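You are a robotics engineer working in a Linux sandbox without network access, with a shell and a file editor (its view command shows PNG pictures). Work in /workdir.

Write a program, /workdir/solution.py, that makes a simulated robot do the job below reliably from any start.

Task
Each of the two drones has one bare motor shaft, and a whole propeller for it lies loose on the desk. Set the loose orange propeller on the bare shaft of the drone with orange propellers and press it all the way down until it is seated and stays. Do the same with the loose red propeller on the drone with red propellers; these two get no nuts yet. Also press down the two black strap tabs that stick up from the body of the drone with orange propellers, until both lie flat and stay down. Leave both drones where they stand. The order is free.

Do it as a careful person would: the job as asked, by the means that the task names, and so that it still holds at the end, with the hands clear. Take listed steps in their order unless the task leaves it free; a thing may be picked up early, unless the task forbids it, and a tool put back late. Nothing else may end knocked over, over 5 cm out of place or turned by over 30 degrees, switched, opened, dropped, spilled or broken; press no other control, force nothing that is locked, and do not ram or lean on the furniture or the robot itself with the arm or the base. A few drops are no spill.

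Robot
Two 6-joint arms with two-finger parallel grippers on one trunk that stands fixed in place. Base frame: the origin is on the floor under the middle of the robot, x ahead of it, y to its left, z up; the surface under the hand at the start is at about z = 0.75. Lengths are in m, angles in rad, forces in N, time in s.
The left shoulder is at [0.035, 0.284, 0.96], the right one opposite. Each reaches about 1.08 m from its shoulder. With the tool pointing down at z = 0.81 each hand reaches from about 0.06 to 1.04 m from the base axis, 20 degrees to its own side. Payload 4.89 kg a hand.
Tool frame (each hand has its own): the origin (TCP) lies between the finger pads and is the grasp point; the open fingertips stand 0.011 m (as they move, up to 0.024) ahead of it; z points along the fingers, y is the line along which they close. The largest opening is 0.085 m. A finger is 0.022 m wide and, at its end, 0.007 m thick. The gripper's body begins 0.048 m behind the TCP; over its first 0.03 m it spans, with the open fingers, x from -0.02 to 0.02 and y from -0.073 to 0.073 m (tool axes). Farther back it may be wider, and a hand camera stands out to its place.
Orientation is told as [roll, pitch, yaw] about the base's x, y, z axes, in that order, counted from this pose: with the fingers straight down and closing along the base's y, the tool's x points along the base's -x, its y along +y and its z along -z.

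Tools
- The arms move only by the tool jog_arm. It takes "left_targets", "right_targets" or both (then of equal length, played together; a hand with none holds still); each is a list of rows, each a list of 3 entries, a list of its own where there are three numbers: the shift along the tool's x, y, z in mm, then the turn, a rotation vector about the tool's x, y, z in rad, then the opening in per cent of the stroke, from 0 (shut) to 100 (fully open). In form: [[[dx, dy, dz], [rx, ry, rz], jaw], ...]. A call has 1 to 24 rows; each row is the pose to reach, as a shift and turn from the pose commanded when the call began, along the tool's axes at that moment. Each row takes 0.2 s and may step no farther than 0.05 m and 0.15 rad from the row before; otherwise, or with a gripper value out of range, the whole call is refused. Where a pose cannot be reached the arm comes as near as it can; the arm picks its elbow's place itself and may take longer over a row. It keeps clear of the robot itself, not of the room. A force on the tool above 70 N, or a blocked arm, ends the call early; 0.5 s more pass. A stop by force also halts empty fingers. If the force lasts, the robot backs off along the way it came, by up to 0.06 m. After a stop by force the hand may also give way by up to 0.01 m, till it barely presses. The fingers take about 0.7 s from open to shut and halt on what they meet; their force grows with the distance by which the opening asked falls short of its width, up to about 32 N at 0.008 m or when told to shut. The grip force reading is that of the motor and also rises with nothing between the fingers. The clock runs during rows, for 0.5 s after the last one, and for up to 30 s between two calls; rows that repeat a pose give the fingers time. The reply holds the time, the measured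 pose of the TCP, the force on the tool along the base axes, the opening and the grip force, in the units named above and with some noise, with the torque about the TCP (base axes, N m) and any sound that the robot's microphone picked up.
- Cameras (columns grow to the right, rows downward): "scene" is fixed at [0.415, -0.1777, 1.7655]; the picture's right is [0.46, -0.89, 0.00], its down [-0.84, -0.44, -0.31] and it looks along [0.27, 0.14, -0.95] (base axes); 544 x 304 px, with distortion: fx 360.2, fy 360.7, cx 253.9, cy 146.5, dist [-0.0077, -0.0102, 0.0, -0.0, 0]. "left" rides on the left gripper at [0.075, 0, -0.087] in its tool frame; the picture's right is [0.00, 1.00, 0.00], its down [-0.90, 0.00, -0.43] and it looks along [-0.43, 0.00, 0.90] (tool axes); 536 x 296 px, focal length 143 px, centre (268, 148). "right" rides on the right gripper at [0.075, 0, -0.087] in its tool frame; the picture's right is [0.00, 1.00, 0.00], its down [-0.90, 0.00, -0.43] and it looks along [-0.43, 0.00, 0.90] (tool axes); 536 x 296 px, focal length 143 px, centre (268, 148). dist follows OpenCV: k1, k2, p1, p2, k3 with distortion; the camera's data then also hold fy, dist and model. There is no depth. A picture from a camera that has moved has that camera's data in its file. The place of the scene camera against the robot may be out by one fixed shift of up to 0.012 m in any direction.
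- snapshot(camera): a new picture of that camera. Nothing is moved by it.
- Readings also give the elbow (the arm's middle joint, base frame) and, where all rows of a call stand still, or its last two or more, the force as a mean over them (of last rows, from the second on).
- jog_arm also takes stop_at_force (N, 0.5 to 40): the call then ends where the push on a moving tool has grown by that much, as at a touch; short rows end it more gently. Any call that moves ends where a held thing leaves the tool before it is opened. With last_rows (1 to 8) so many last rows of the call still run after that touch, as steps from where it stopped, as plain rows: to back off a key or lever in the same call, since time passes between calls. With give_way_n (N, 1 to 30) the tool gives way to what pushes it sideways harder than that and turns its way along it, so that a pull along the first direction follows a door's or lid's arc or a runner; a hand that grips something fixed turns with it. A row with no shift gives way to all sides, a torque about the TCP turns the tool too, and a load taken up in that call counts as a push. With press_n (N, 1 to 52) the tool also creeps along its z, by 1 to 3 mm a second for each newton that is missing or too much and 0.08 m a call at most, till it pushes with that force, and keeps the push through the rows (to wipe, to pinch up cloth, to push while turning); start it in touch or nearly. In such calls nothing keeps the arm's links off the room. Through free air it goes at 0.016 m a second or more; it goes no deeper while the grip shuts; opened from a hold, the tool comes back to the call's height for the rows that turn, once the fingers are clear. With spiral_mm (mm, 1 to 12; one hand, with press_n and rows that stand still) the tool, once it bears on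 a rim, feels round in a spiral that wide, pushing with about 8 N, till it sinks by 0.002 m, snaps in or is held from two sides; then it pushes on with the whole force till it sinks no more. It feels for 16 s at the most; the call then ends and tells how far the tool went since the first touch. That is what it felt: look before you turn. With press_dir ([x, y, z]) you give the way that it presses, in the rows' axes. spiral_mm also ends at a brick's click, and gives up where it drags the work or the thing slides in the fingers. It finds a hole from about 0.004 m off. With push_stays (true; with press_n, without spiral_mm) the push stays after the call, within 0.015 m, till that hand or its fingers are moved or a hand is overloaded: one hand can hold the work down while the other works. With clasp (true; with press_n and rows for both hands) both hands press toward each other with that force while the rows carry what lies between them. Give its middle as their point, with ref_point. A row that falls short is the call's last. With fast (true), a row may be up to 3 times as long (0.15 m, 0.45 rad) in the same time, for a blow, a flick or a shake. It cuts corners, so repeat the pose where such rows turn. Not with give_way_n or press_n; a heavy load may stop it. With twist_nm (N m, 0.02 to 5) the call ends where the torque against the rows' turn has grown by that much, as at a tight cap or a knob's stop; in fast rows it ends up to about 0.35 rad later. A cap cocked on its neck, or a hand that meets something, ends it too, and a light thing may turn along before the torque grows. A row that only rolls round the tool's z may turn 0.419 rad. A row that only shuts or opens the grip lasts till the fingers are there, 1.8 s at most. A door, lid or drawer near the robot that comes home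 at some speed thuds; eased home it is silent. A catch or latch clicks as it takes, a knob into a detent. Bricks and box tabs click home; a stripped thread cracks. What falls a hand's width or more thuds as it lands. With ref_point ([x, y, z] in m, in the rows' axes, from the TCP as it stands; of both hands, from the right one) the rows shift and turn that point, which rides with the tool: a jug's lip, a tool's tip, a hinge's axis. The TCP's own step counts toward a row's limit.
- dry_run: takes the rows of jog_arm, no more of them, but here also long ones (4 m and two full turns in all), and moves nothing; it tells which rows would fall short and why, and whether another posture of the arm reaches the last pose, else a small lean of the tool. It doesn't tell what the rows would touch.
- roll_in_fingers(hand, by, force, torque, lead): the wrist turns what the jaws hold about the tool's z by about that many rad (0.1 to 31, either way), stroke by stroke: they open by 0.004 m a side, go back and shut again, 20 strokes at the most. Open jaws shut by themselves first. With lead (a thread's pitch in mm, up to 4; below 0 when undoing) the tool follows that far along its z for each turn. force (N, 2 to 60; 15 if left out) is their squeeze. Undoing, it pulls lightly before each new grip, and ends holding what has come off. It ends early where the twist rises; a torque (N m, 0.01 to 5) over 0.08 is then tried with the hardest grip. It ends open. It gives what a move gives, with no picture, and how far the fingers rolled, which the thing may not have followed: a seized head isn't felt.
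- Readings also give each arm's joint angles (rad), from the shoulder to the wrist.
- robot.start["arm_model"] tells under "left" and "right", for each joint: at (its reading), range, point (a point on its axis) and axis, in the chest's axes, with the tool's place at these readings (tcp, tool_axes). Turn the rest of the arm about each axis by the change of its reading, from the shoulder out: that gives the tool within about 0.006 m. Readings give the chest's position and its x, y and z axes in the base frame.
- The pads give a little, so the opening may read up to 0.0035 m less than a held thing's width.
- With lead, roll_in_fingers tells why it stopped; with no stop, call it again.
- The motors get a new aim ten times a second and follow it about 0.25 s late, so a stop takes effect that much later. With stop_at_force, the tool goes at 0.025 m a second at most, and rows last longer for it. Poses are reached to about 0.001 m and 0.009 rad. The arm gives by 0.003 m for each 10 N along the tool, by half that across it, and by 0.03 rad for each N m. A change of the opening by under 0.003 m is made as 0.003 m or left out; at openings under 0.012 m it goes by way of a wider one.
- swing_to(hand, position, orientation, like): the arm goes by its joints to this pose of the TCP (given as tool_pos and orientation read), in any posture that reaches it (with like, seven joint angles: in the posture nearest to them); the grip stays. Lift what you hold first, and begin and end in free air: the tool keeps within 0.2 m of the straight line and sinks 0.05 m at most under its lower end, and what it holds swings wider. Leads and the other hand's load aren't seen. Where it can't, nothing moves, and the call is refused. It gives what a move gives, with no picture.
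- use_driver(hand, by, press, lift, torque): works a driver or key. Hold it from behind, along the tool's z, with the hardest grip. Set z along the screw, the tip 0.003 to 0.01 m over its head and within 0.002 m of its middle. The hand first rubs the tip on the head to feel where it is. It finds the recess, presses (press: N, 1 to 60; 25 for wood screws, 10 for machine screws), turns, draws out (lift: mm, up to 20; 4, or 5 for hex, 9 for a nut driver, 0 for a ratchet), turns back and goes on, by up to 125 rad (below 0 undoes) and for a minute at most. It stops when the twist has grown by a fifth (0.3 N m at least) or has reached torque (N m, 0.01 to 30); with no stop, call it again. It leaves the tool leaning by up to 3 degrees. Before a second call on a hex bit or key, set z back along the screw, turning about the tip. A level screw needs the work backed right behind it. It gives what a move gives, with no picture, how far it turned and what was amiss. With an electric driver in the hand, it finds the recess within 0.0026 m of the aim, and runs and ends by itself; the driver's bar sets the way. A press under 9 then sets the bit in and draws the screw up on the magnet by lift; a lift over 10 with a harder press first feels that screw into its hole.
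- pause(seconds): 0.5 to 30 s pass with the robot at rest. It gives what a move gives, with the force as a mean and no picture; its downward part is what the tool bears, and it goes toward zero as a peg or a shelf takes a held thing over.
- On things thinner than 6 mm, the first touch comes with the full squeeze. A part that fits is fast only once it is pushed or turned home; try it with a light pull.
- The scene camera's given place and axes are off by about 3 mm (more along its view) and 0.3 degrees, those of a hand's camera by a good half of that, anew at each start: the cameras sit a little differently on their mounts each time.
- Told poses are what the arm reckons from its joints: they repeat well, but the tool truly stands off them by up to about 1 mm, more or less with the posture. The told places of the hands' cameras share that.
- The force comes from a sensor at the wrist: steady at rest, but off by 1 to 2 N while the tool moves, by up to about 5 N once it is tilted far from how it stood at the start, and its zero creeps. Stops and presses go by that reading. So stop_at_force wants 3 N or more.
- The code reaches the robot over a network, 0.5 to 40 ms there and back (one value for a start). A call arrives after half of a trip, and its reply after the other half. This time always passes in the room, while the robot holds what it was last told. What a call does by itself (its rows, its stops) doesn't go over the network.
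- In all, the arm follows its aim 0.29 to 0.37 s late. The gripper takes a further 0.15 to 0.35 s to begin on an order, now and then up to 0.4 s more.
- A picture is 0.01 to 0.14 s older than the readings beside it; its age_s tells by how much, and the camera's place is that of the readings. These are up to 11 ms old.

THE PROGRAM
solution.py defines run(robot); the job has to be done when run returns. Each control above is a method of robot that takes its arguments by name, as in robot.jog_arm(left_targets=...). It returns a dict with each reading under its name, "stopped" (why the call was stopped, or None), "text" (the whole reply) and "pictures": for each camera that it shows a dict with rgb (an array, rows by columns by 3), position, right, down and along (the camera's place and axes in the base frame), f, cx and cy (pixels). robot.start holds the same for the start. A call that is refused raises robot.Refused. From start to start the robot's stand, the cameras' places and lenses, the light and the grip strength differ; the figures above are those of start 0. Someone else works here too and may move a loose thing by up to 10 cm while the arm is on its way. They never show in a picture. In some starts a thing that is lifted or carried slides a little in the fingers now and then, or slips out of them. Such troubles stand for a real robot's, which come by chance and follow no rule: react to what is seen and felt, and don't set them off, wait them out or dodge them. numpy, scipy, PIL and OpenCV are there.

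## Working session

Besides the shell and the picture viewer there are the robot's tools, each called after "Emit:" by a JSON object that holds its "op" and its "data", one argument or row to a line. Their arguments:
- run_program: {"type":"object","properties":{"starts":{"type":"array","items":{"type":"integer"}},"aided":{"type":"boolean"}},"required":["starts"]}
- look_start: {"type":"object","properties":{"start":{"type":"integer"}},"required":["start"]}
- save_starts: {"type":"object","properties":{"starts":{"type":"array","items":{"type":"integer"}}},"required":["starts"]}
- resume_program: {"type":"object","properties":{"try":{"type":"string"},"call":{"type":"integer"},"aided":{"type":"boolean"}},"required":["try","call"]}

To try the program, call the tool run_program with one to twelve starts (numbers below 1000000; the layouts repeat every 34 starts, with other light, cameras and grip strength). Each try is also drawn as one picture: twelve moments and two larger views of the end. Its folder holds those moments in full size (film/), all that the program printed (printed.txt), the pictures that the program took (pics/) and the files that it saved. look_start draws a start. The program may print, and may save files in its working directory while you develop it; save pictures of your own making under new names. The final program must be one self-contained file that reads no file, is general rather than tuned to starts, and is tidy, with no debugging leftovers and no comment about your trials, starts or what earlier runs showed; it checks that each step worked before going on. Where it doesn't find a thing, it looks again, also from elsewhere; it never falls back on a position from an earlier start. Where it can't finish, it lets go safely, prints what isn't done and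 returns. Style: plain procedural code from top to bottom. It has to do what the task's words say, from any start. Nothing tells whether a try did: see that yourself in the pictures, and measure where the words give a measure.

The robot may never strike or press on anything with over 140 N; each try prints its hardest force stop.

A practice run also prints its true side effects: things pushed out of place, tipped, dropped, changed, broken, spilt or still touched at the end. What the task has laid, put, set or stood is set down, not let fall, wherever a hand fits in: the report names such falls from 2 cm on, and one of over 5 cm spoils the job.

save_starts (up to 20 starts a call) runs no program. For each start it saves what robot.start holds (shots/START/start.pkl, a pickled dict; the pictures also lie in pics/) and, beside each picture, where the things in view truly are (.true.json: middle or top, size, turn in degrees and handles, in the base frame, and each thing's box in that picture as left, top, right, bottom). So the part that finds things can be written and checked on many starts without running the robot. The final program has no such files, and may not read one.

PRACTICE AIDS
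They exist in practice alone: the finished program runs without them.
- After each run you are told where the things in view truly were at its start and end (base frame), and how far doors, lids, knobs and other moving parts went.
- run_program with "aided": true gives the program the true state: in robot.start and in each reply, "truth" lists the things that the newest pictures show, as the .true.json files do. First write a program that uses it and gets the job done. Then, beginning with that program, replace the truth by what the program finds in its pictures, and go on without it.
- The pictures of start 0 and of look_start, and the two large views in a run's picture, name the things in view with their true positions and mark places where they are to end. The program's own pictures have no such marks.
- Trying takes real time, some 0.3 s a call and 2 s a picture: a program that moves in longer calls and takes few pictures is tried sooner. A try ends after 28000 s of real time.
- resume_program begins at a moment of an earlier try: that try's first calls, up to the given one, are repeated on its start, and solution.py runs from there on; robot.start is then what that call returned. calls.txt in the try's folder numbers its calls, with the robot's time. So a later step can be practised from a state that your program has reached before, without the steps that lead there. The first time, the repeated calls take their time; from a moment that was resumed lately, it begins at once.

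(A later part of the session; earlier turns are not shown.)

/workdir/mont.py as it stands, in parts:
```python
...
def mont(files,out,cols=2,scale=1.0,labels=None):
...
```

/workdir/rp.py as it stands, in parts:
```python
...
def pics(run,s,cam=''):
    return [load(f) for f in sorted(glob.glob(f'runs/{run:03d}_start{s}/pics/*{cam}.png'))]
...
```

```bash
cd /workdir && ls && cat sol.py
```

```text
base.py
crop.py
dev.py
e1.py
e10.py
e11.py
e12.py
e13.py
e14.py
e15.py
e16.py
e2.py
e20.py
e21.py
e22.py
e3.py
e4.py
e5.py
e6.py
e7.py
e8.py
e9.py
geo.py
mk.sh
mont.py
pics
rp.py
runs
see.py
shots
sol.py
solution.py
start0
t1.py
t2.py
t3.py
t4.py
t5.py
t6.py
truth.py
v1.py
view
vis.py
"""Fits the loose orange and red propellers to their drones and presses the orange drone's strap tabs flat."""
from types import SimpleNamespace

import cv2
import numpy as np
from scipy import ndimage
from scipy.spatial.transform import Rotation

UP = np.array([0.0, 0.0, 1.0])
DESK = 0.75

# The hand, in its tool frame.
TOOL_DOWN = np.diag([-1.0, 1.0, -1.0])
CAMERA = np.array([0.075, 0.0, -0.087])
FINGERTIP = 0.024
PAD_EDGE = 0.0113
FREE_ROWS = 160  # Picture rows from here on show the fingers.

# A propeller.
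HUB_RADIUS = 0.0066
HUB_HALF_HEIGHT = 0.0035
LOOSE_HEIGHT = DESK + 0.006
HELD_WIDTH = (0.0127, 0.0145)

# A drone, in its own frame: u toward the tail, v to the left of that.
MOTORS = np.array([[-0.067, -0.091], [-0.067, 0.091], [0.067, -0.091], [0.067, 0.091]])
MOUNT_AHEAD = 0.049
MOUNTED_HEIGHT = DESK + 0.038
SHAFT_TIP = DESK + 0.0475
SEAT_DEPTH = 0.013
STRAP_TOP = DESK + 0.07
TABS = {'nose': (0.006, 0.018), 'tail': (0.051, -0.028)}

TRAVEL_HEIGHT = DESK + 0.15
CARRY_HEIGHT = DESK + 0.11
SIGHT_HEIGHT = DESK + 0.091
CLOSE_RANGE = 0.135
ATTEMPTS = 6
PROBES = 14
LOOKOUTS = [(0.78, -0.2), (0.78, 0.2), (0.78, -0.45), (0.78, 0.45), (0.62, -0.25), (0.62, 0.25), (0.78, 0.0)]


# ---------------------------------------------------------------- geometry

def heading(angle):
    angle = np.asarray(angle, float)
    return np.stack([np.cos(angle), np.sin(angle), np.zeros_like(angle)], -1)


def wrapped(angle, period=2 * np.pi):
    return (angle + period / 2) % period - period / 2


def at_height(place, height):
    return np.array([place[0], place[1], height])


def apart(a, b):
    return np.linalg.norm(np.asarray(a)[..., :2] - np.asarray(b)[..., :2], axis=-1)


def placed(poses, model):
    """Where the points (u, v, z) of a model lie when it stands at the poses (x, y, angle)."""
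    x, y, angle = np.moveaxis(np.asarray(poses, float)[..., None, :], -1, 0)
    u, v, z = np.asarray(model, float).T
    cos, sin = np.cos(angle), np.sin(angle)
    return np.stack([x + cos * u - sin * v, y + sin * u + cos * v, z + 0 * x], -1)


def level_grid(middle, half_x, half_y, step):
    x, y = (np.arange(-round(half / step), round(half / step) + 1) * step for half in (half_x, half_y))
    return np.asarray(middle, float) + np.stack([*np.meshgrid(x, y, indexing='ij'), np.zeros((len(x), len(y)))], -1)


def motor_places(pose, height):
    return placed(pose, np.c_[MOTORS, np.full(4, height)])


def tool_axes(orientation):
    return Rotation.from_euler('xyz', orientation).as_matrix() @ TOOL_DOWN


# ---------------------------------------------------------------- seeing

def channels(picture):
    return np.moveaxis(picture['rgb'], 2, 0).astype(np.float32)


def pixels(picture, points):
    rays = np.asarray(points, float) - picture['position']
    scale = picture['f'] / np.maximum(rays @ picture['along'], 1e-6)
    return picture['cy'] - 0.5 + scale * (rays @ picture['down']), picture['cx'] - 0.5 + scale * (rays @ picture['right'])


def sample(picture, image, points, order=1):
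    return ndimage.map_coordinates(image, pixels(picture, points), order=order, mode='nearest', prefilter=False)


def in_view(picture, points):
    row, column = pixels(picture, points)
    return (row >= 0) & (row < FREE_ROWS) & (column >= 0) & (column < picture['rgb'].shape[1] - 1)


def best_poses(score, tries, steps, spacing, count):
    """The best few poses (x, y, angle) among the tries that lie well apart, each refined and with its score."""
    if len(tries) == 0:
        return []
    values = np.concatenate([score(part) for part in np.array_split(tries, len(tries) // 5000 + 1)])
    around = np.stack(np.meshgrid(*[np.arange(-2, 3)] * 3), -1).reshape(-1, 3) * steps
    found = []
    while len(tries) and len(found) < count:
        pose = tries[np.argmax(values)]
        others = apart(tries, pose) > spacing
        tries, values = tries[others], values[others]
        for scale in (1, 1, 0.5, 0.25, 0.125):
            pose = pose + scale * around[np.argmax(score(pose + scale * around))]
        found.append((pose, score(pose[None])[0]))
    return sorted(found, key=lambda entry: -entry[1])


def best_place(score, guess, reach):
    """The place level with the guess and within reach of it that scores best, with its score."""
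    step = 0.0006
    while step > 2e-5:
        tries = level_grid(guess, reach, reach, step).reshape(-1, 3)
        values = score(tries)
        guess, reach, step = tries[np.argmax(values)], step, step / 3
    return guess, values.max()


def drones_in(picture):
    """Poses where four dark arms and an orange camera mount show."""
    red, green, blue = channels(picture)
    orange, dark = np.clip(red - blue, 0, 80) / 80, -np.log(np.maximum(green, blue) + 20)
    along = np.concatenate([np.linspace(0.42, 0.72, 5)[:, None] * motor for motor in MOTORS])
    across = along[:, ::-1] * [1, -1] / np.linalg.norm(along, axis=1, keepdims=True)
    arm_edges = [np.c_[np.r_[along + side * across, along - side * across], np.full(40, DESK + 0.012)]
                 for side in (0.0035, 0.0105)]
    rim = np.array([(-1, -0.5), (-1, 0.5), (1, -0.5), (1, 0.5), (-0.5, -1), (0.5, -1), (-0.5, 1), (0.5, 1)])
    mount_edges = [np.c_[rim * half - [MOUNT_AHEAD, 0], np.full(8, DESK + 0.05)]
                   for half in ((0.016, 0.012), (0.024, 0.020))]

    def score(poses):
        arms = np.subtract(*(sample(picture, dark, placed(poses, points)) for points in arm_edges))
        mount = np.subtract(*(sample(picture, orange, placed(poses, points)) for points in mount_edges))
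        return 0.7 * np.tanh(arms / 0.6).mean(1) + 0.3 * mount.mean(1)

    grid = level_grid(at_height(picture['position'], DESK + 0.05), 0.3, 0.45, 0.004)
    mounts = grid[cv2.blur(sample(picture, orange, grid) * in_view(picture, grid), (6, 6)) > 0.5]
    angles = np.radians(np.arange(-180, 180, 5))
    tries = mounts[:, None] + MOUNT_AHEAD * heading(angles)
    tries[..., 2] = angles
    return best_poses(score, tries.reshape(-1, 3), (0.002, 0.002, 0.03), 0.12, 3)


def blade_points(height, aside=0.0):
    blades = np.c_[np.zeros((3, 2)), np.radians([0, 120, 240])]
    return placed(blades, [(u, aside, height) for u in np.linspace(0.018, 0.054, 7)]).reshape(-1, 3)


def propellers_at(picture, hubs, height, count):
    """Poses at or near these hub places where three blades show that are warmer than their surroundings."""
    red, green, blue = channels(picture)
    warm = red - 0.35 * (green + blue)
    lines = [blade_points(height, aside) for aside in (-0.003, 0.003, -0.012, 0.012)]

    def score(poses):
        values = [sample(picture, warm, placed(poses, line)) for line in lines]
        contrast = np.mean(values[:2], 0) - np.max(values[2:], 0)
        blades = np.tanh(contrast / 30).reshape(len(poses), 3, -1).mean(2)
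        return (blades.mean(1) + blades.min(1)) / 2

    angles = np.radians(np.arange(0, 120, 8))
    tries = np.c_[np.repeat(hubs[:, :2], len(angles), 0), np.tile(angles, len(hubs))]
    return best_poses(score, tries, (0.0015, 0.0015, 0.05), 0.03, count)


def propeller_colour(picture, poses, height):
    points = placed(poses, blade_points(height))
    _, green, blue = (sample(picture, channel, points) for channel in channels(picture))
    return 'orange' if np.median((green - blue) / (green + blue + 20)) > 0.07 else 'red'


def loose_propellers_in(picture, colour, drones):
    """Poses of propellers of this colour that are not on a drone's motor, the clearest first."""
    red, green, _ = channels(picture)
    camera = picture['position']
    grid = level_grid(at_height(camera, LOOSE_HEIGHT), 0.25, 0.45, 0.004)
    redness = cv2.blur(sample(picture, red - green, grid), (7, 7))
    likely = (redness > cv2.blur(redness, (31, 31)) + 4) & in_view(picture, grid)
    for drone in drones.values():
        for motor in motor_places(drone.pose, MOUNTED_HEIGHT):
            behind = camera + (motor - camera) * (camera[2] - LOOSE_HEIGHT) / (camera[2] - MOUNTED_HEIGHT)
            likely &= apart(grid, behind) > 0.025
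    return [pose for pose, score in propellers_at(picture, grid[likely], LOOSE_HEIGHT, 4)
            if score > 0.45 and propeller_colour(picture, pose, LOOSE_HEIGHT) == colour]


def ring_centre(picture, images, guess, radius, reach):
    """The centre about which the images are most nearly the same all round, and how nearly (0 to 1)."""
    radii = np.linspace(0.1, 1, 12)
    rings = radii[:, None, None] * radius * heading(np.arange(32) * np.pi / 16)
    weights = np.sqrt(radii) / np.sqrt(radii).sum()

    def score(centres):
        between = within = 0
        for image in images:
            values = sample(picture, image, centres[:, None, None] + rings, 3)
            means = values.mean(2)
            between = between + (means - (means @ weights)[:, None]) ** 2 @ weights
            within = within + values.var(2) @ weights
        return between / (between + within + 4.0)

    return best_place(score, guess, reach)


def shaft_in(picture, guess):
    """The tip of a bare shaft seen from above, or None."""
    bell, _ = ring_centre(picture, channels(picture), guess, 0.014, 0.008)
    tip, score = ring_centre(picture, [channels(picture).mean(0)], bell, 0.0042, 0.0018)
    print('  shaft', np.round(tip * 1000, 1), round(score, 2)) #DEV
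    return tip if score > 0.75 else None


def hole_in(picture, guess):
    """The hole of a propeller's hub seen from above, or None."""
    red, green, _ = channels(picture)
    hole, score = ring_centre(picture, [red - green], guess, 0.0048, 0.004)
    print('  hole', np.round(hole * 1000, 1), round(score, 2)) #DEV
    return hole if score > 0.7 else None


def hub_at_fingers(arm, picture, ahead):
    """Where the outline of a hub between the fingertips lies in the tool frame, and how clear it is."""
    position, axes = tool_pose(arm)
    red, green, _ = channels(picture)
    angles = np.radians(np.r_[np.arange(-40, 41, 5), np.arange(85, 146, 5), -np.arange(85, 146, 5)])
    outward = heading(angles) @ axes.T
    rim = HUB_RADIUS * outward + HUB_HALF_HEIGHT * np.sign(np.cos(angles))[:, None] * axes[:, 2]

    def score(centres):
        inner, outer = (sample(picture, red - green, centres[:, None] + rim + side * outward, 3) for side in (-0.0007, 0.0007))
        return (inner - outer).mean(1)

    centre, clarity = best_place(score, position + axes @ [ahead, 0, FINGERTIP - 0.0045], 0.005)
    return axes.T @ (centre - position), clarity


def raised_tabs(picture, pose):
    """The tabs whose white print does not face up, as it does when they lie flat."""
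    grey = channels(picture).min(0)
    raised = []
    for name, (u, v) in TABS.items():
        label, strap = (sample(picture, grey, placed(pose, level_grid([u, middle, STRAP_TOP], 0.005, half, 0.001).reshape(-1, 3)))
                        for middle, half in ((0.85 * v, 0.012), (v - np.sign(v) * 0.03, 0.005)))
        print('  tab', name, np.percentile(label, 75) - np.median(strap)) #DEV
        if np.percentile(label, 75) < np.median(strap) + 50:
            raised.append(name)
    return raised


# ---------------------------------------------------------------- moving

def reading(arm, name):
    return np.array(arm.state[f'{arm.side}_{name}'])


def tool_pose(arm):
    return reading(arm, 'tool_pos'), tool_axes(reading(arm, 'orientation'))


def jog(arm, shifts, turns=None, **options):
    """Plays rows given in the tool's axes and tells why they stopped early, if they did."""
    turns = np.zeros((len(shifts), 3)) if turns is None else turns
    rows = [[(1000 * np.asarray(shift, float)).tolist(), np.asarray(turn).tolist(), arm.opening]
            for shift, turn in zip(shifts, turns)]
    arm.state = arm.robot.jog_arm(**{f'{arm.side}_targets': rows}, **options)
    arm.parked = False
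    if arm.state['stopped'] and not options: print('  STOP', arm.state['stopped'], reading(arm, 'tool_pos'), reading(arm, 'grip_width')) #DEV
    return arm.state['stopped']


def slide(arm, shift, step, rest=1, **options):
    """Shifts the tool along its own axes, in rows no longer than step."""
    count = max(1, int(np.ceil(np.linalg.norm(shift) / step)))
    return jog(arm, [np.multiply(shift, min(row / count, 1)) for row in range(1, count + rest + 1)], **options)


def move_to(arm, position, yaw, pitch=0.0, step=0.04, **options):
    """Moves the tool on a straight line to a pose in the base frame."""
    start = np.r_[reading(arm, 'tool_pos'), reading(arm, 'orientation')]
    change = np.r_[position, 0.0, pitch, yaw] - start
    count = int(np.ceil(max(np.linalg.norm(change[:3]) / step, np.linalg.norm(change[3:]) / 0.13, 1)))
    path = [start + change * min(row / count, 1) for row in range(1, count + 2)]
    for first in range(0, len(path), 24):
        here, axes = tool_pose(arm)
        poses = path[first:first + 24]
        turns = [Rotation.from_matrix(axes.T @ tool_axes(pose[3:])).as_rotvec() for pose in poses]
        if jog(arm, [axes.T @ (pose[:3] - here) for pose in poses], turns, **options):
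            break
    return arm.state['stopped']


def set_fingers(arm, opening):
    arm.opening = float(opening)
    jog(arm, np.zeros((5, 3)))


def rise_to(arm, height):
    position, axes = tool_pose(arm)
    if position[2] < height - 0.002:
        slide(arm, axes.T @ UP * (height - position[2]), 0.015)


def travel_to(arm, position, yaw, pitch=0.0, height=TRAVEL_HEIGHT):
    """Goes to a pose by a way that stays at or above this height until the tool is over it."""
    if apart(reading(arm, 'tool_pos'), position) > 0.012:
        rise_to(arm, height)
        if position[2] < height - 0.002:
            move_to(arm, at_height(position, height), yaw, pitch)
    move_to(arm, position, yaw, pitch)


def park(arm):
    if not arm.parked:
        rise_to(arm, TRAVEL_HEIGHT)
        arm.opening = 100.0
        move_to(arm, [0.58, 0.45 if arm.side == 'left' else -0.45, DESK + 0.28], 0.0)
        arm.parked = True


def arm_for(arms, place):
    """The arm on this place's side, with the other one out of its way."""
    side, other = ('left', 'right') if place[1] > 0 else ('right', 'left')
    park(arms[other])
    return arms[side]


def look(arm):
    return arm.robot.snapshot(camera=arm.side)['pictures'][arm.side]


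def look_down(arm, place, camera_height, yaw=0.0, pitch=0.09, height=TRAVEL_HEIGHT):
    """A picture taken with the hand's camera straight above a place."""
    travel_to(arm, at_height(place, camera_height) - tool_axes([0, pitch, yaw]) @ CAMERA, yaw, pitch, height)
    return look(arm)


# ---------------------------------------------------------------- finding

def examine_drone(arm, pose):
    """What a view from above tells about the drone near this pose, or None if there is none."""
    for _ in range(3):
        picture = look_down(arm, pose, DESK + 0.30, wrapped(pose[2], np.pi))
        near = [found for found, score in drones_in(picture) if score > 0.4 and apart(found, pose) < 0.13]
        if not near:
            return None
        pose = near[0]
        if apart(pose, picture['position']) < 0.015:
            break
    seen = [propellers_at(picture, motor[None], MOUNTED_HEIGHT, 1)[0] for motor in motor_places(pose, MOUNTED_HEIGHT)]
    scores = np.array([score for _, score in seen])
    print('  drone', np.round(pose, 4), np.round(scores, 2)) #DEV
    if np.sum(scores > 0.45) < 2:
        return None
    colour = propeller_colour(picture, [blades for blades, score in seen if score > 0.45], MOUNTED_HEIGHT)
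    return SimpleNamespace(pose=pose, colour=colour, mounted=scores, raised=raised_tabs(picture, pose))


def find_drone(arms, colour, drones):
    """Looks for the drone with propellers of this colour, first where it was last seen, and notes it in drones."""
    if colour in drones:
        last = drones.pop(colour)
        drone = examine_drone(arm_for(arms, last.pose), last.pose)
        if drone:
            drones[drone.colour] = drone
    for place in LOOKOUTS:
        if colour in drones:
            break
        for pose, score in drones_in(look_down(arm_for(arms, place), place, DESK + 0.35)):
            if score > 0.3 and colour not in drones and all(apart(pose, known.pose) > 0.1 for known in drones.values()):
                drone = examine_drone(arm_for(arms, pose), pose)
                if drone:
                    drones[drone.colour] = drone
    return drones.get(colour)


def find_propeller(arms, colour, drones, first_place):
    """The pose of the loose propeller of this colour, or None."""
    for place in [first_place, *sorted(LOOKOUTS, key=lambda lookout: apart(lookout, first_place))]:
        found = loose_propellers_in(look_down(arm_for(arms, place), place, DESK + 0.33), colour, drones)
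        if found:
            return found[0]
    return None


# ---------------------------------------------------------------- the strap tabs

def press_tab(arm, pose, name):
    """Folds a tab over with the shut fingers, coming from outside, and presses it onto its strap."""
    u, v = TABS[name]
    yaw = wrapped(pose[2], np.pi)
    outside, over, onto = placed(pose, [(u, np.sign(v) * 0.095, STRAP_TOP + 0.008), (u, v, STRAP_TOP + 0.008),
                                        (u, v, STRAP_TOP - 0.015)]) + FINGERTIP * UP
    arm.opening = 0.0
    travel_to(arm, outside, yaw)
    move_to(arm, over, yaw, step=0.008, stop_at_force=12)
    move_to(arm, onto, yaw, step=0.003, stop_at_force=6)
    print('  pressed', name, reading(arm, 'tool_pos'), 'click' in arm.state['text']) #DEV
    rise_to(arm, TRAVEL_HEIGHT)
    arm.opening = 100.0


def press_tabs(arms, drones):
    for _ in range(3):
        drone = drones.get('orange')
        if not drone or not drone.raised:
            return
        for name in drone.raised:
            press_tab(arm_for(arms, drone.pose), drone.pose, name)
        find_drone(arms, 'orange', drones)


# ---------------------------------------------------------------- the propellers

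def holds_hub(arm):
    return HELD_WIDTH[0] < reading(arm, 'grip_width') < HELD_WIDTH[1]


def grasp_yaws(pose, drones):
    """The yaws at which the fingers straddle one blade: first those clear of the drones and easy for the wrist."""
    motors = np.concatenate([motor_places(drone.pose, DESK) for drone in drones.values()])

    def awkwardness(yaw):
        room = min(apart(motors, pose + reach * heading(yaw)).min() for reach in (0.02, CAMERA[0]))
        return abs(yaw) + 50 * max(0.0, 0.1 - room)

    return sorted((yaw for yaw in wrapped(pose[2] + np.radians([0, 120, 240])) if abs(yaw) < 2.4), key=awkwardness)


def centre_on_hub(arm, pose, yaw):
    """Brings the camera close above a loose propeller; gives its hole and the yaw of the blade, or None."""
    arm.opening = 28.0
    travel_to(arm, at_height(pose, SIGHT_HEIGHT) + CAMERA[0] * heading(yaw), yaw)
    for _ in range(4):
        if move_to(arm, at_height(pose, DESK + CLOSE_RANGE) - tool_axes([0, 0, yaw]) @ CAMERA, yaw, step=0.01, stop_at_force=5):
            return None
        picture = look(arm)
        pose, score = propellers_at(picture, level_grid(pose, 0.02, 0.02, 0.004).reshape(-1, 3), LOOSE_HEIGHT, 1)[0]
        if score < 0.45:
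            return None
        turn = wrapped(pose[2] - yaw, 2 * np.pi / 3)
        yaw += turn
        hole = hole_in(picture, at_height(pose, LOOSE_HEIGHT))
        if hole is not None and apart(hole, picture['position']) < 0.004 and abs(turn) < 0.15:
            return hole, yaw
    return None


def let_go(arm):
    set_fingers(arm, 24)
    rise_to(arm, SIGHT_HEIGHT)


def pick_up(arm, pose, yaw):
    """Takes a loose propeller by its hub; tells where its hole then lies in the tool frame, or None."""
    found = centre_on_hub(arm, pose, yaw)
    if not found:
        return None
    hole, yaw = found
    astride = hole + 0.018 * heading(yaw)
    move_to(arm, at_height(astride, DESK + FINGERTIP + 0.016), yaw)
    touched = move_to(arm, at_height(astride, DESK + FINGERTIP - 0.008), yaw, step=0.003, stop_at_force=4)
    slide(arm, [0, 0, -0.001], 0.001)
    position, axes = tool_pose(arm)
    outline, clarity = hub_at_fingers(arm, look(arm), 0.018)
    correction = axes.T @ (hole - position) - outline
    print('  down', position[2], np.round(correction[:2] * 1000, 2), round(clarity, 1)) #DEV
    if not touched or position[2] > DESK + FINGERTIP + 0.009 or apart(correction, (0, 0)) > 0.003:
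        return None
    arm.opening = 20.0
    slide(arm, [0.011, 0, 0], 0.002)
    set_fingers(arm, 0)
    outline, clarity = hub_at_fingers(arm, look(arm), PAD_EDGE)
    print('  shut', reading(arm, 'grip_width'), np.round(outline[:2] * 1000, 2), np.round((outline + correction)[:2] * 1000, 2), round(clarity, 1)) #DEV
    if not holds_hub(arm):
        let_go(arm)
        return None
    taken_at = reading(arm, 'tool_pos')
    slide(arm, [0, 0, -0.012], 0.006)
    outline, clarity = hub_at_fingers(arm, look(arm), PAD_EDGE)
    print('  lifted', reading(arm, 'grip_width'), np.round(outline[:2] * 1000, 2), np.round((outline + correction)[:2] * 1000, 2), round(clarity, 1)) #DEV
    return SimpleNamespace(hole=at_height(outline + correction, FINGERTIP), outline=outline, taken_at=taken_at, yaw=yaw)


def put_back(arm, grip):
    """Sets what the fingers still hold down where it was taken, and opens them."""
    if reading(arm, 'grip_width') > 0.0008:
        travel_to(arm, grip.taken_at + 0.06 * UP, grip.yaw, height=CARRY_HEIGHT)
        move_to(arm, grip.taken_at, grip.yaw, step=0.005, stop_at_force=4)
    let_go(arm)


def fitting_yaw(pose, shaft):
    """A yaw that keeps the fingers and the held blade outside the drone's body."""
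    outward = np.arctan2(shaft[1] - pose[1], shaft[0] - pose[0])
    sideways = pose[2] + np.sign(wrapped(outward - pose[2])) * np.pi / 2
    return min(wrapped(sideways + np.radians([-45, 0, 45])), key=abs)


def settle_over(arm, target, hole, yaw):
    """Brings the held hole just above a target. The arm ignores very small steps, so each one rides on a hop."""
    move_to(arm, target - tool_axes([0, 0, yaw]) @ hole + 0.012 * UP, yaw, step=0.02)
    slide(arm, [0, 0, 0.007], 0.007)
    for _ in range(3):
        position, axes = tool_pose(arm)
        error = axes.T @ (target - position - axes @ hole) * [1, 1, 0]
        if np.linalg.norm(error) < 0.0002:
            break
        jog(arm, [error - [0, 0, 0.005], error - [0, 0, 0.005], error, error])


def thread_onto(arm, shaft, pose, grip):
    """Feels for the shaft with the held hub, each time at the likeliest offset that has not failed yet.

    Gives the shaft's tip once the hub is on it, else None.
    """
    yaw = fitting_yaw(pose, shaft)
    axes = tool_axes([0, 0, yaw])
    offsets = level_grid((0, 0, 0), 0.003, 0.002, 0.0001)
    spread = (offsets[..., 0] / 0.0006) ** 2 + (offsets[..., 1] / 0.0004) ** 2
    chance = (1 + spread / 4) ** -3
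    outward = (shaft - pose) * [1, 1, 0] / apart(shaft, pose)
    rise_to(arm, CARRY_HEIGHT)
    for probe in range(PROBES):
        if not holds_hub(arm):
            return None
        picture = look_down(arm, shaft, SHAFT_TIP + CLOSE_RANGE - 0.004, yaw, 0.0, SIGHT_HEIGHT if probe else CARRY_HEIGHT)
        shaft = shaft_in(picture, shaft)
        if shaft is None or not holds_hub(arm):
            return None
        outline, clarity = hub_at_fingers(arm, picture, PAD_EDGE)
        offset = offsets.reshape(-1, 3)[np.argmax(cv2.GaussianBlur(chance, (0, 0), 3))]
        centre = shaft + 0.00045 * outward + axes @ [0.0006, 0, 0]
        settle_over(arm, centre + axes @ offset, grip.hole, yaw)
        position, now = tool_pose(arm)
        offset = axes.T @ (position + now @ grip.hole - centre)
        stopped = slide(arm, [0, 0, position[2] - FINGERTIP - SHAFT_TIP + 0.0075], 0.0012, stop_at_force=3)
        p2, now2 = tool_pose(arm); print('  probe', arm.side, probe, np.round(offset[:2] * 1000, 2), np.round((axes.T @ (p2 + now2 @ grip.hole - centre))[:2] * 1000, 2), 'depth %.1f' % (1000 * (SHAFT_TIP + FINGERTIP - p2[2])), 'miss' if stopped else 'IN', 'slid', np.round((outline - grip.outline)[:2] * 1000, 2), reading(arm, 'grip_width')) #DEV
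        if holds_hub(arm) and SHAFT_TIP + FINGERTIP - reading(arm, 'tool_pos')[2] > 0.006:
            return shaft
        chance *= 1 - 0.8 * np.exp(-0.5 * (apart(offsets, offset) / 0.00033) ** 2)
        rise_to(arm, SIGHT_HEIGHT)
    return None


def press_home(arm, force):
    """Presses straight down; tells whether the hub was heard to snap onto its seat at the right depth."""
    jog(arm, np.zeros((4, 3)), press_n=force)
    depth = SHAFT_TIP + FINGERTIP - reading(arm, 'tool_pos')[2]
    print('  press depth %.1f' % (depth * 1000), 'snap' in arm.state['text'], reading(arm, 'grip_width')) #DEV
    return 'snap' in arm.state['text'] and depth > SEAT_DEPTH


def fit_propeller(arms, colour, drones):
    """Tells whether the loose propeller of this colour ended seated on its drone."""
    last_seen = None
    for attempt in range(ATTEMPTS):
        drone = find_drone(arms, colour, drones)
        if not drone:
            return False
        shaft = motor_places(drone.pose, SHAFT_TIP)[np.argmin(drone.mounted)]
        pose = find_propeller(arms, colour, drones, shaft if last_seen is None else last_seen)
        print('  propeller', colour, pose) #DEV
        if pose is None:
            continue
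        last_seen = pose
        arm = arm_for(arms, (pose + shaft) / 2)
        yaws = grasp_yaws(pose, drones)
        grip = pick_up(arm, pose, yaws[attempt // 2 % len(yaws)])
        if not grip:
            continue
        if thread_onto(arm, shaft, drone.pose, grip) is None:
            put_back(arm, grip)
            continue
        seated = press_home(arm, 20) or press_home(arm, 30)
        let_go(arm)
        return seated
    return False


def run(robot):
    arms = {side: SimpleNamespace(robot=robot, side=side, state=robot.start, opening=100.0, parked=False)
            for side in ('left', 'right')}
    drones = {}
    find_drone(arms, 'orange', drones)
    find_drone(arms, 'red', drones)
    press_tabs(arms, drones)
    for colour in ('orange', 'red'):
        print(colour, fit_propeller(arms, colour, drones), arms['left'].state['clock'], arms['right'].state['clock'])
    for arm in arms.values():
        park(arm)
```

```bash
cd /workdir && cat mk.sh dev.py e22.py rp.py
```

```text
#!/bin/bash
# solution = sol.py without run() + experiment
python - "$1" <<'P'
import sys
s=open('/workdir/sol.py').read(); s=s[:s.index('def run(robot)')]
open('/workdir/solution.py','w').write(s+open('/workdir/dev.py').read()+open('/workdir/'+sys.argv[1]).read())
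P
import pickle
np.set_printoptions(precision=2, suppress=True)
K = {}
def look(arm):
    r = arm.robot.snapshot(camera=arm.side)
    for t in r.get('truth') or []: K[t['name']] = t
    return r['pictures'][arm.side]
def hole_in(picture, guess):
    red, green, _ = channels(picture)
    return ring_centre(picture, [red - green], guess, 0.0048, 0.004)[0]
def setup(robot):
    T = {t['name']: t for t in robot.start['truth']}
    o = np.array(T['amber drone nose port motor']['centre']) - [0.745, -0.255, 0.776]
    arms = {side: SimpleNamespace(robot=robot, side=side, state=robot.start, opening=100.0, parked=False) for side in ('left', 'right')}
    jobs = [SimpleNamespace(arm=arms['right'], hub=o + [0.750, -0.431, 0.756], blade=np.radians(30), shaft=o + [0.745, -0.255, SHAFT_TIP], name='amber nose port propeller', pose=np.r_[o[:2] + [0.8253, -0.176], -0.162], floor=0.753),
            SimpleNamespace(arm=arms['left'], hub=o + [0.7695, 0.3295, 0.756], blade=np.radians(44), shaft=o + [0.7653, 0.1592, SHAFT_TIP], name='red nose starboard propeller', pose=np.r_[o[:2] + [0.8165, 0.059], -0.166], floor=0.750)]
    return arms, jobs
def tru(name):
    t = K.get(name, {}); return t.get('centre'), t.get('yaw'), t.get('tilt'), t.get('foot_top_z')
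def top_view(arm, hub, yaw):
    p = look_down(arm, hub, DESK + CLOSE_RANGE, yaw, 0.0, 0.80)
    pose, score = propellers_at(p, level_grid(hub, 0.012, 0.012, 0.004).reshape(-1, 3), LOOSE_HEIGHT, 1)[0]
    return hole_in(p, at_height(pose, LOOSE_HEIGHT)), pose[2], tool_pose(arm)[1]
def calibrate(arm, hub, yaws):
    A = []; b = []
    for yaw in yaws:
        rise_to(arm, 0.80); hub, ang, R = top_view(arm, hub, yaw); A.append(np.c_[np.eye(2), R[:2, :2]]); b.append(hub[:2])
    x, *_ = np.linalg.lstsq(np.vstack(A), np.hstack(b), rcond=None)
    return np.r_[x[2:], 0], hub
def run(robot):
    arms, jobs = setup(robot)
    for j in jobs:
        arm = j.arm; hub = j.hub; blade = j.blade; arm.opening = 28.0
        travel_to(arm, at_height(hub, 0.88), 0)
        c, hub = calibrate(arm, hub, [blade - 2.1, blade])
        print(arm.side, 'c', c[:2] * 1000); zt = None
        for h, psi in ((1, 0), (2.5, 0), (4, 0), (2.5, 8), (2.5, -8), (4, 12), (4, -12), (5.5, 0)):
            arm.opening = 28.0
            hub, ang, R = top_view(arm, hub, blade); blade = blade + wrapped(ang - blade, 2 * np.pi / 3); true = hub - R @ c
            yaw = blade + np.radians(psi); R = tool_axes([0, 0, yaw]); p = true - R @ [0.018, 0, 0]
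            move_to(arm, at_height(p, j.floor + 0.040), yaw)
            if zt is None:
                move_to(arm, at_height(p, j.floor + 0.018), yaw, step=0.003, stop_at_force=4); zt = reading(arm, 'tool_pos')[2]; rise_to(arm, j.floor + 0.04)
            move_to(arm, at_height(p, zt + h / 1000), yaw, step=0.004)
            arm.opening = 20.0; slide(arm, [0.012, 0, 0], 0.002); F = reading(arm, 'force'); set_fingers(arm, 0); w = reading(arm, 'grip_width'); p0, R0 = tool_pose(arm)
            slide(arm, [0, 0, -0.012], 0.006); look(arm); t = tru(j.name); w2 = reading(arm, 'grip_width')
            slide(arm, [0, 0, 0.012], 0.006); p1, R1 = tool_pose(arm); set_fingers(arm, 22); slide(arm, [-0.003, 0, 0], 0.003); slide(arm, [0, 0, -0.02], 0.02)
            hub, ang, R = top_view(arm, hub, blade)
            print(' h %.1f(%.1f) psi %d' % (h, (p0[2] - zt) * 1000, psi), 'w', w, w2, 'tilt', t[2], 'held', (R1.T @ (hub - R @ c - p1))[:2] * 1000, 'psi %.1f' % np.degrees(wrapped(yaw - ang, 2 * np.pi / 3)))
            blade = blade + wrapped(ang - blade, 2 * np.pi / 3)
        park(arm)
import json,glob,cv2,numpy as np
CAM=np.array([0.075,0,-0.087])
def load(f):
    d=json.load(open(f[:-4]+'.json')); d={k:(np.array(v) if isinstance(v,list) else v) for k,v in d.items()}
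    d['rgb']=cv2.imread(f)[...,::-1].copy(); d['name']=f.split('/')[-1][:-4]
    if 'scene' not in f:
        y=d['right']; z=0.9026*d['along']-0.4303*d['down']; z/=np.linalg.norm(z); x=np.cross(y,z); d['R']=np.c_[x,y,z]; d['tcp']=d['position']-d['R']@CAM
    return d
def pics(run,s,cam=''):
    return [load(f) for f in sorted(glob.glob(f'runs/{run:03d}_start{s}/pics/*{cam}.png'))]
def handcrop(p,k=7):
    im=p['rgb'][138:186,244:292]
    return cv2.resize(im[...,::-1],None,fx=k,fy=k,interpolation=cv2.INTER_CUBIC)
```

```bash
cd /workdir && ls runs | tail -30 && ls runs/023_start4/pics | head -80 | tr '\n' ' ' && grep -l push_stays e*.py; cat runs/023_start4/printed.txt | head -60; cat mont.py
```

```text
009_start6
009_start7
009_start8
010_start0
011_start3
011_start4
012_start2
013_start3
013_start4
014_start4
015_start4
015_start5
016_start3
016_start4
016_start5
017_start4
017_start5
018_start2
019_start0
020_start0
021_start3
022_start3
023_start0
023_start1
023_start2
023_start4
024_start3
025_start2
025_start3
026_start3
000_left.json 000_left.png 000_right.json 000_right.png 000_scene.json 000_scene.png 003_right.json 003_right.png 006_right.json 006_right.png 008_right.json 008_right.png 012_left.json 012_left.png 014_left.json 014_left.png 016_left.json 016_left.png 033_right.json 033_right.png 035_right.json 035_right.png 038_right.json 038_right.png 043_right.json 043_right.png 047_right.json 047_right.png 051_right.json 051_right.png 053_right.json 053_right.png 058_right.json 058_right.png 069_right.json 069_right.png 080_right.json 080_right.png 091_right.json 091_right.png 101_right.json 101_right.png 112_right.json 112_right.png 122_right.json 122_right.png 133_right.json 133_right.png 142_right.json 142_right.png 152_right.json 152_right.png 163_right.json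 163_right.png 173_right.json 173_right.png 188_left.json 188_left.png 190_left.json 190_left.png 192_left.json 192_left.png 194_left.json 194_left.png 198_left.json 198_left.png 203_left.json 203_left.png 206_left.json 206_left.png 208_left.json 208_left.png 213_left.json 213_left.png e12.py
  drone [ 0.8238 -0.18   -0.167 ] [0.07 0.98 0.97 0.96]
  tab nose -35.64479
  tab tail -1.1651459
  drone [ 0.8163  0.0557 -0.182 ] [0.87 0.14 0.69 0.95]
  tab nose 5.806549
  tab tail 70.07695
  pressed nose [ 0.8341 -0.1625  0.8426] True
  pressed tail [ 0.8699 -0.2163  0.8395] True
  drone [ 0.8243 -0.1781 -0.167 ] [0.15 0.98 0.95 0.97]
  tab nose 127.82679
  tab tail 120.07416
  drone [ 0.8245 -0.1781 -0.1633] [0.13 0.98 0.95 0.97]
  tab nose 131.67184
  tab tail 132.49146
  propeller orange [ 0.74715    -0.4348375   0.50225536]
  hole [ 749.1 -433.3  756. ] 0.97
  down 0.7776 [ 0.66 -0.13] 30.2
  shut 0.0136 [12.97 -2.5 ] [13.63 -2.64] 28.5
  lifted 0.0136 [12.87 -2.23] [13.53 -2.36] 31.6
  shaft [ 743.1 -255.8  797.5] 0.99
  probe right 0 [ 0.39 -0.14] [ 0.38 -0.64] depth 0.1 miss slid [-0.49  0.32] 0.0136
  shaft [ 743.2 -255.9  797.5] 0.98
  probe right 1 [-0.3  -0.37] [-0.46 -0.42] depth 0.9 miss slid [-0.6  -0.03] 0.0136
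  shaft [ 742.1 -256.3  797.5] 0.94
  probe right 2 [-0.4   0.42] [-0.44  0.77] depth 1.1 miss slid [-0.51  0.12] 0.0136
  shaft [ 742.2 -256.2  797.5] 0.97
  probe right 3 [ 0.11 -0.01] [-0.15  0.18] depth 1.2 miss slid [-0.69  0.15] 0.0136
  shaft [ 742.  -256.   797.5] 0.92
  probe right 4 [ 1.06 -0.12] [0.85 0.39] depth 1.1 miss slid [-0.17  0.  ] 0.0136
  shaft [ 742.2 -256.4  797.5] 0.99
  probe right 5 [ 0.19 -0.09] [-0.35  0.19] depth 1.3 miss slid [-0.67  0.23] 0.0136
  shaft [ 742.1 -256.2  797.5] 0.98
  probe right 6 [-0.97 -0.28] [-1.58  0.16] depth 1.0 miss slid [-0.37  0.16] 0.0136
  shaft [ 742.3 -256.   797.5] 0.98
  probe right 7 [0.41 0.45] [0.1  0.71] depth 1.3 miss slid [-0.41  0.14] 0.0136
  shaft [ 742.3 -256.2  797.5] 0.95
  probe right 8 [-0.64 -0.12] [-0.67  0.15] depth 0.8 miss slid [-0.85  0.28] 0.0136
  shaft [ 742.1 -256.2  797.5] 0.97
  probe right 9 [-0.75  0.61] [-0.67  0.71] depth 0.7 miss slid [-0.57  0.21] 0.0136
  shaft [ 742.1 -256.3  797.5] 0.98
  probe right 10 [ 0.72 -0.03] [ 0.16 -0.44] depth 0.9 miss slid [-0.35  0.12] 0.0136
  shaft [ 742.1 -256.2  797.5] 0.98
  probe right 11 [ 0.56 -1.  ] [ 0.46 -0.69] depth 7.8 IN slid [-0.59  0.  ] 0.0136
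  press depth 16.6 True 0.0136
orange True 19.0 209.1
  drone [ 0.8154  0.0565 -0.1858] [0.84 0.14 0.66 0.96]
  tab nose 14.168083
  tab tail 61.7882
  propeller red [0.7685     0.32705    0.80650804]
  hole [770.3 327.5 756. ] 0.97
  down 0.7751 [-0.12  0.08] 42.5
  shut 0.0136 [12.25 -1.76] [12.13 -1.69] 36.6
  lifted 0.0136 [12.55 -1.78] [12.43 -1.7 ] 44.0
  shaft [765.6 156.8 797.5] 0.85
  probe left 0 [-0.04 -0.09] [-0.45 -0.37] depth 7.4 IN slid [-0.17  0.01] 0.0136
  press depth 18.2 True 0.0136
red True 255.4 213.3
import cv2,sys,numpy as np
def mont(files,out,cols=2,scale=1.0,labels=None):
    ims=[]
    for i,f in enumerate(files):
        im=cv2.imread(f) if isinstance(f,str) else f
        im=cv2.resize(im,None,fx=scale,fy=scale,interpolation=cv2.INTER_CUBIC)
        if labels is not None: cv2.putText(im,str(labels[i]),(5,18),0,0.6,(0,255,255),2)
        ims.append(im)
    h=max(i.shape[0] for i in ims);w=max(i.shape[1] for i in ims)
    rows=(len(ims)+cols-1)//cols
    M=np.zeros((rows*h,cols*w,3),np.uint8)
    for i,im in enumerate(ims):
        M[i//cols*h:i//cols*h+im.shape[0],i%cols*w:i%cols*w+im.shape[1]]=im
    cv2.imwrite(out,M)
if __name__=='__main__':
    mont(sys.argv[4:],sys.argv[1],int(sys.argv[2]),float(sys.argv[3]),labels=[f.split('/')[-1] for f in sys.argv[4:]])
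```

```bash
cd /workdir && cat e12.py | head -50; python -c "
from rp import *
from mont import mont
P={p['name']:p for p in pics(23,4)}
ims=[]
for n in ['047_right','051_right','053_right','058_right','203_left','206_left','208_left','213_left']:
    im=P[n]['rgb'][100:200,208:328,::-1]
    ims.append(cv2.resize(im,None,fx=4,fy=4,interpolation=cv2.INTER_CUBIC))
mont(ims,'view/a.png',4)
"
```

```text
Z=np.array([0,0,1.]); CAM=np.array([0.075,0,-0.087])
np.set_printoptions(precision=2,suppress=True)
def heard(): return [l[:75].replace('tool went since the first touch','') for l in S['r']['text'].split('\n') if not l.startswith(('left','right','chest','clock'))]
def shift(h,d,**kw):
    p,R=pose(h); return move(h,p+d,R,**kw)
def lean(yaw,pitch): return Rot.from_euler('ZY',[yaw,pitch]).as_matrix()@DOWN
def run(robot):
    begin(robot)
    T={t['name']:t for t in robot.start['truth']}
    o=np.array(T['amber drone nose port motor']['centre'])-[0.745,-0.255,0.776]
    a=np.radians(-9.3); u=np.array([np.cos(a),np.sin(a),0]); v=np.array([-np.sin(a),np.cos(a),0])
    for h,g,hub,yaw,m,C,yaw2,yawg in (('left','right',np.array([0.7695,0.3295,0.750]),44,np.array([0.7653,0.1592,0.797]),np.array([0.8165,0.062,0]),44,80.7),('right','left',np.array([0.750,-0.431,0.753]),-90,np.array([0.745,-0.255,0.798]),np.array([0.8253,-0.176,0]),-62,-99.3)):
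        hub=hub+o; m=m+o; C=C+o; R=axes(np.radians(yaw))
        move(h,hub-R@CAM+Z*0.20,R,jaw=28); move(h,hub-R@CAM+Z*0.13,R,hold=2); pic=snap(h,'prop top'); hole,s=hub_hole(pic,hub+Z*0.0035)
        if s<0.7: print('no prop'); continue
        p=hole-R[:,0]*0.018; p[2]=hub[2]
        move(h,p+Z*0.036,R)
        move(h,p+Z*0.020,R,step=0.003,stop_at_force=4); shift(h,Z*0.001,hold=2); pic=snap(h,'down')
        p,Q=pose(h); c,s=hub_outline(pic,p+Q@[.018,0,.0195],Q); bias=Q.T@(c-hole); bias[2]=0
        shift(h,R[:,0]*0.011,step=0.002,jaw=20,hold=2); move(h,jaw=0,hold=5); p0=pose(h)[0]; R0=R
        shift(h,Z*0.012,step=0.01,hold=2); pic=snap(h,'held'); p,Q=pose(h); c,s=hub_outline(pic,p+Q@[.0115,0,.0195],Q); held=Q.T@(c-p)-bias; held[2]=0.024
        print(h,'bias',bias*1000,'held',held*1000)
        shift(h,Z*0.05,step=0.01)
        G=lean(np.radians(yawg),-0.35); P=C-u*0.022
        move(g,P+Z*0.92-G[:,2]*0.024,G,jaw=0); snap(g,'holder above')
        move(g,P+Z*0.82-G[:,2]*0.024,G); move(g,P+Z*0.77-G[:,2]*0.024,G,step=0.004,stop_at_force=4); 
        move(g,hold=6,press_n=25,press_dir=(G.T@-Z).tolist(),push_stays=True); print(pose(g)[0]*1000); snap(g,'holding')
        R=axes(np.radians(yaw2))
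        offs=[(0,0),(1.2,0),(0,1.2),(-1.2,0),(0,-1.2),(0,0)]
        for i,off in enumerate(offs):
            q=m-R@CAM; q[2]=0.838; move(h,q,R,step=0.02,hold=2); pic=snap(h,'shaft'); m,s2,c1,s1=shaft_tip(pic,m)
            p,Q=pose(h); c,s=hub_outline(pic,p+Q@[.0115,0,.0195],Q); now=Q.T@(c-p)-bias
            aim=m+R@[off[0]/1000,off[1]/1000,0]
            move(h,aim-R@held+Z*0.007,R,step=0.02); move(h,aim-R@held+Z*0.002,R)
            p,Q=pose(h); a=R.T@(p+Q@held-m)*1000; t=S['r']['clock']
            move(h,hold=2,press_n=9,spiral_mm=3); p,Q=pose(h); b=R.T@(p+Q@held-m)*1000
            print(off,a[:2],b,'now',(now-held)[:2]*1000,'%.2f'%s2,m[:2]*1000,S['r'][h+'_grip_width'],round(S['r']['clock']-t,1),heard(),S['r'][g+'_force'])
            snap(h,'pressed')
            if i==len(offs)-1: break
            shift(h,Z*(0.838-p[2]),step=0.003,stop_at_force=22)
            if S['r']['stopped']: print('pull',heard(),S['r'][h+'_force']); break
        snap('scene','both'); move(h,jaw=22,hold=4); shift(h,Z*0.1); shift(g,Z*0.1,step=0.02)
        for k in (h,g): move(k,[0.58,0.40 if k=='left' else -0.40,1.03],axes(),jaw=100)
    save()
```

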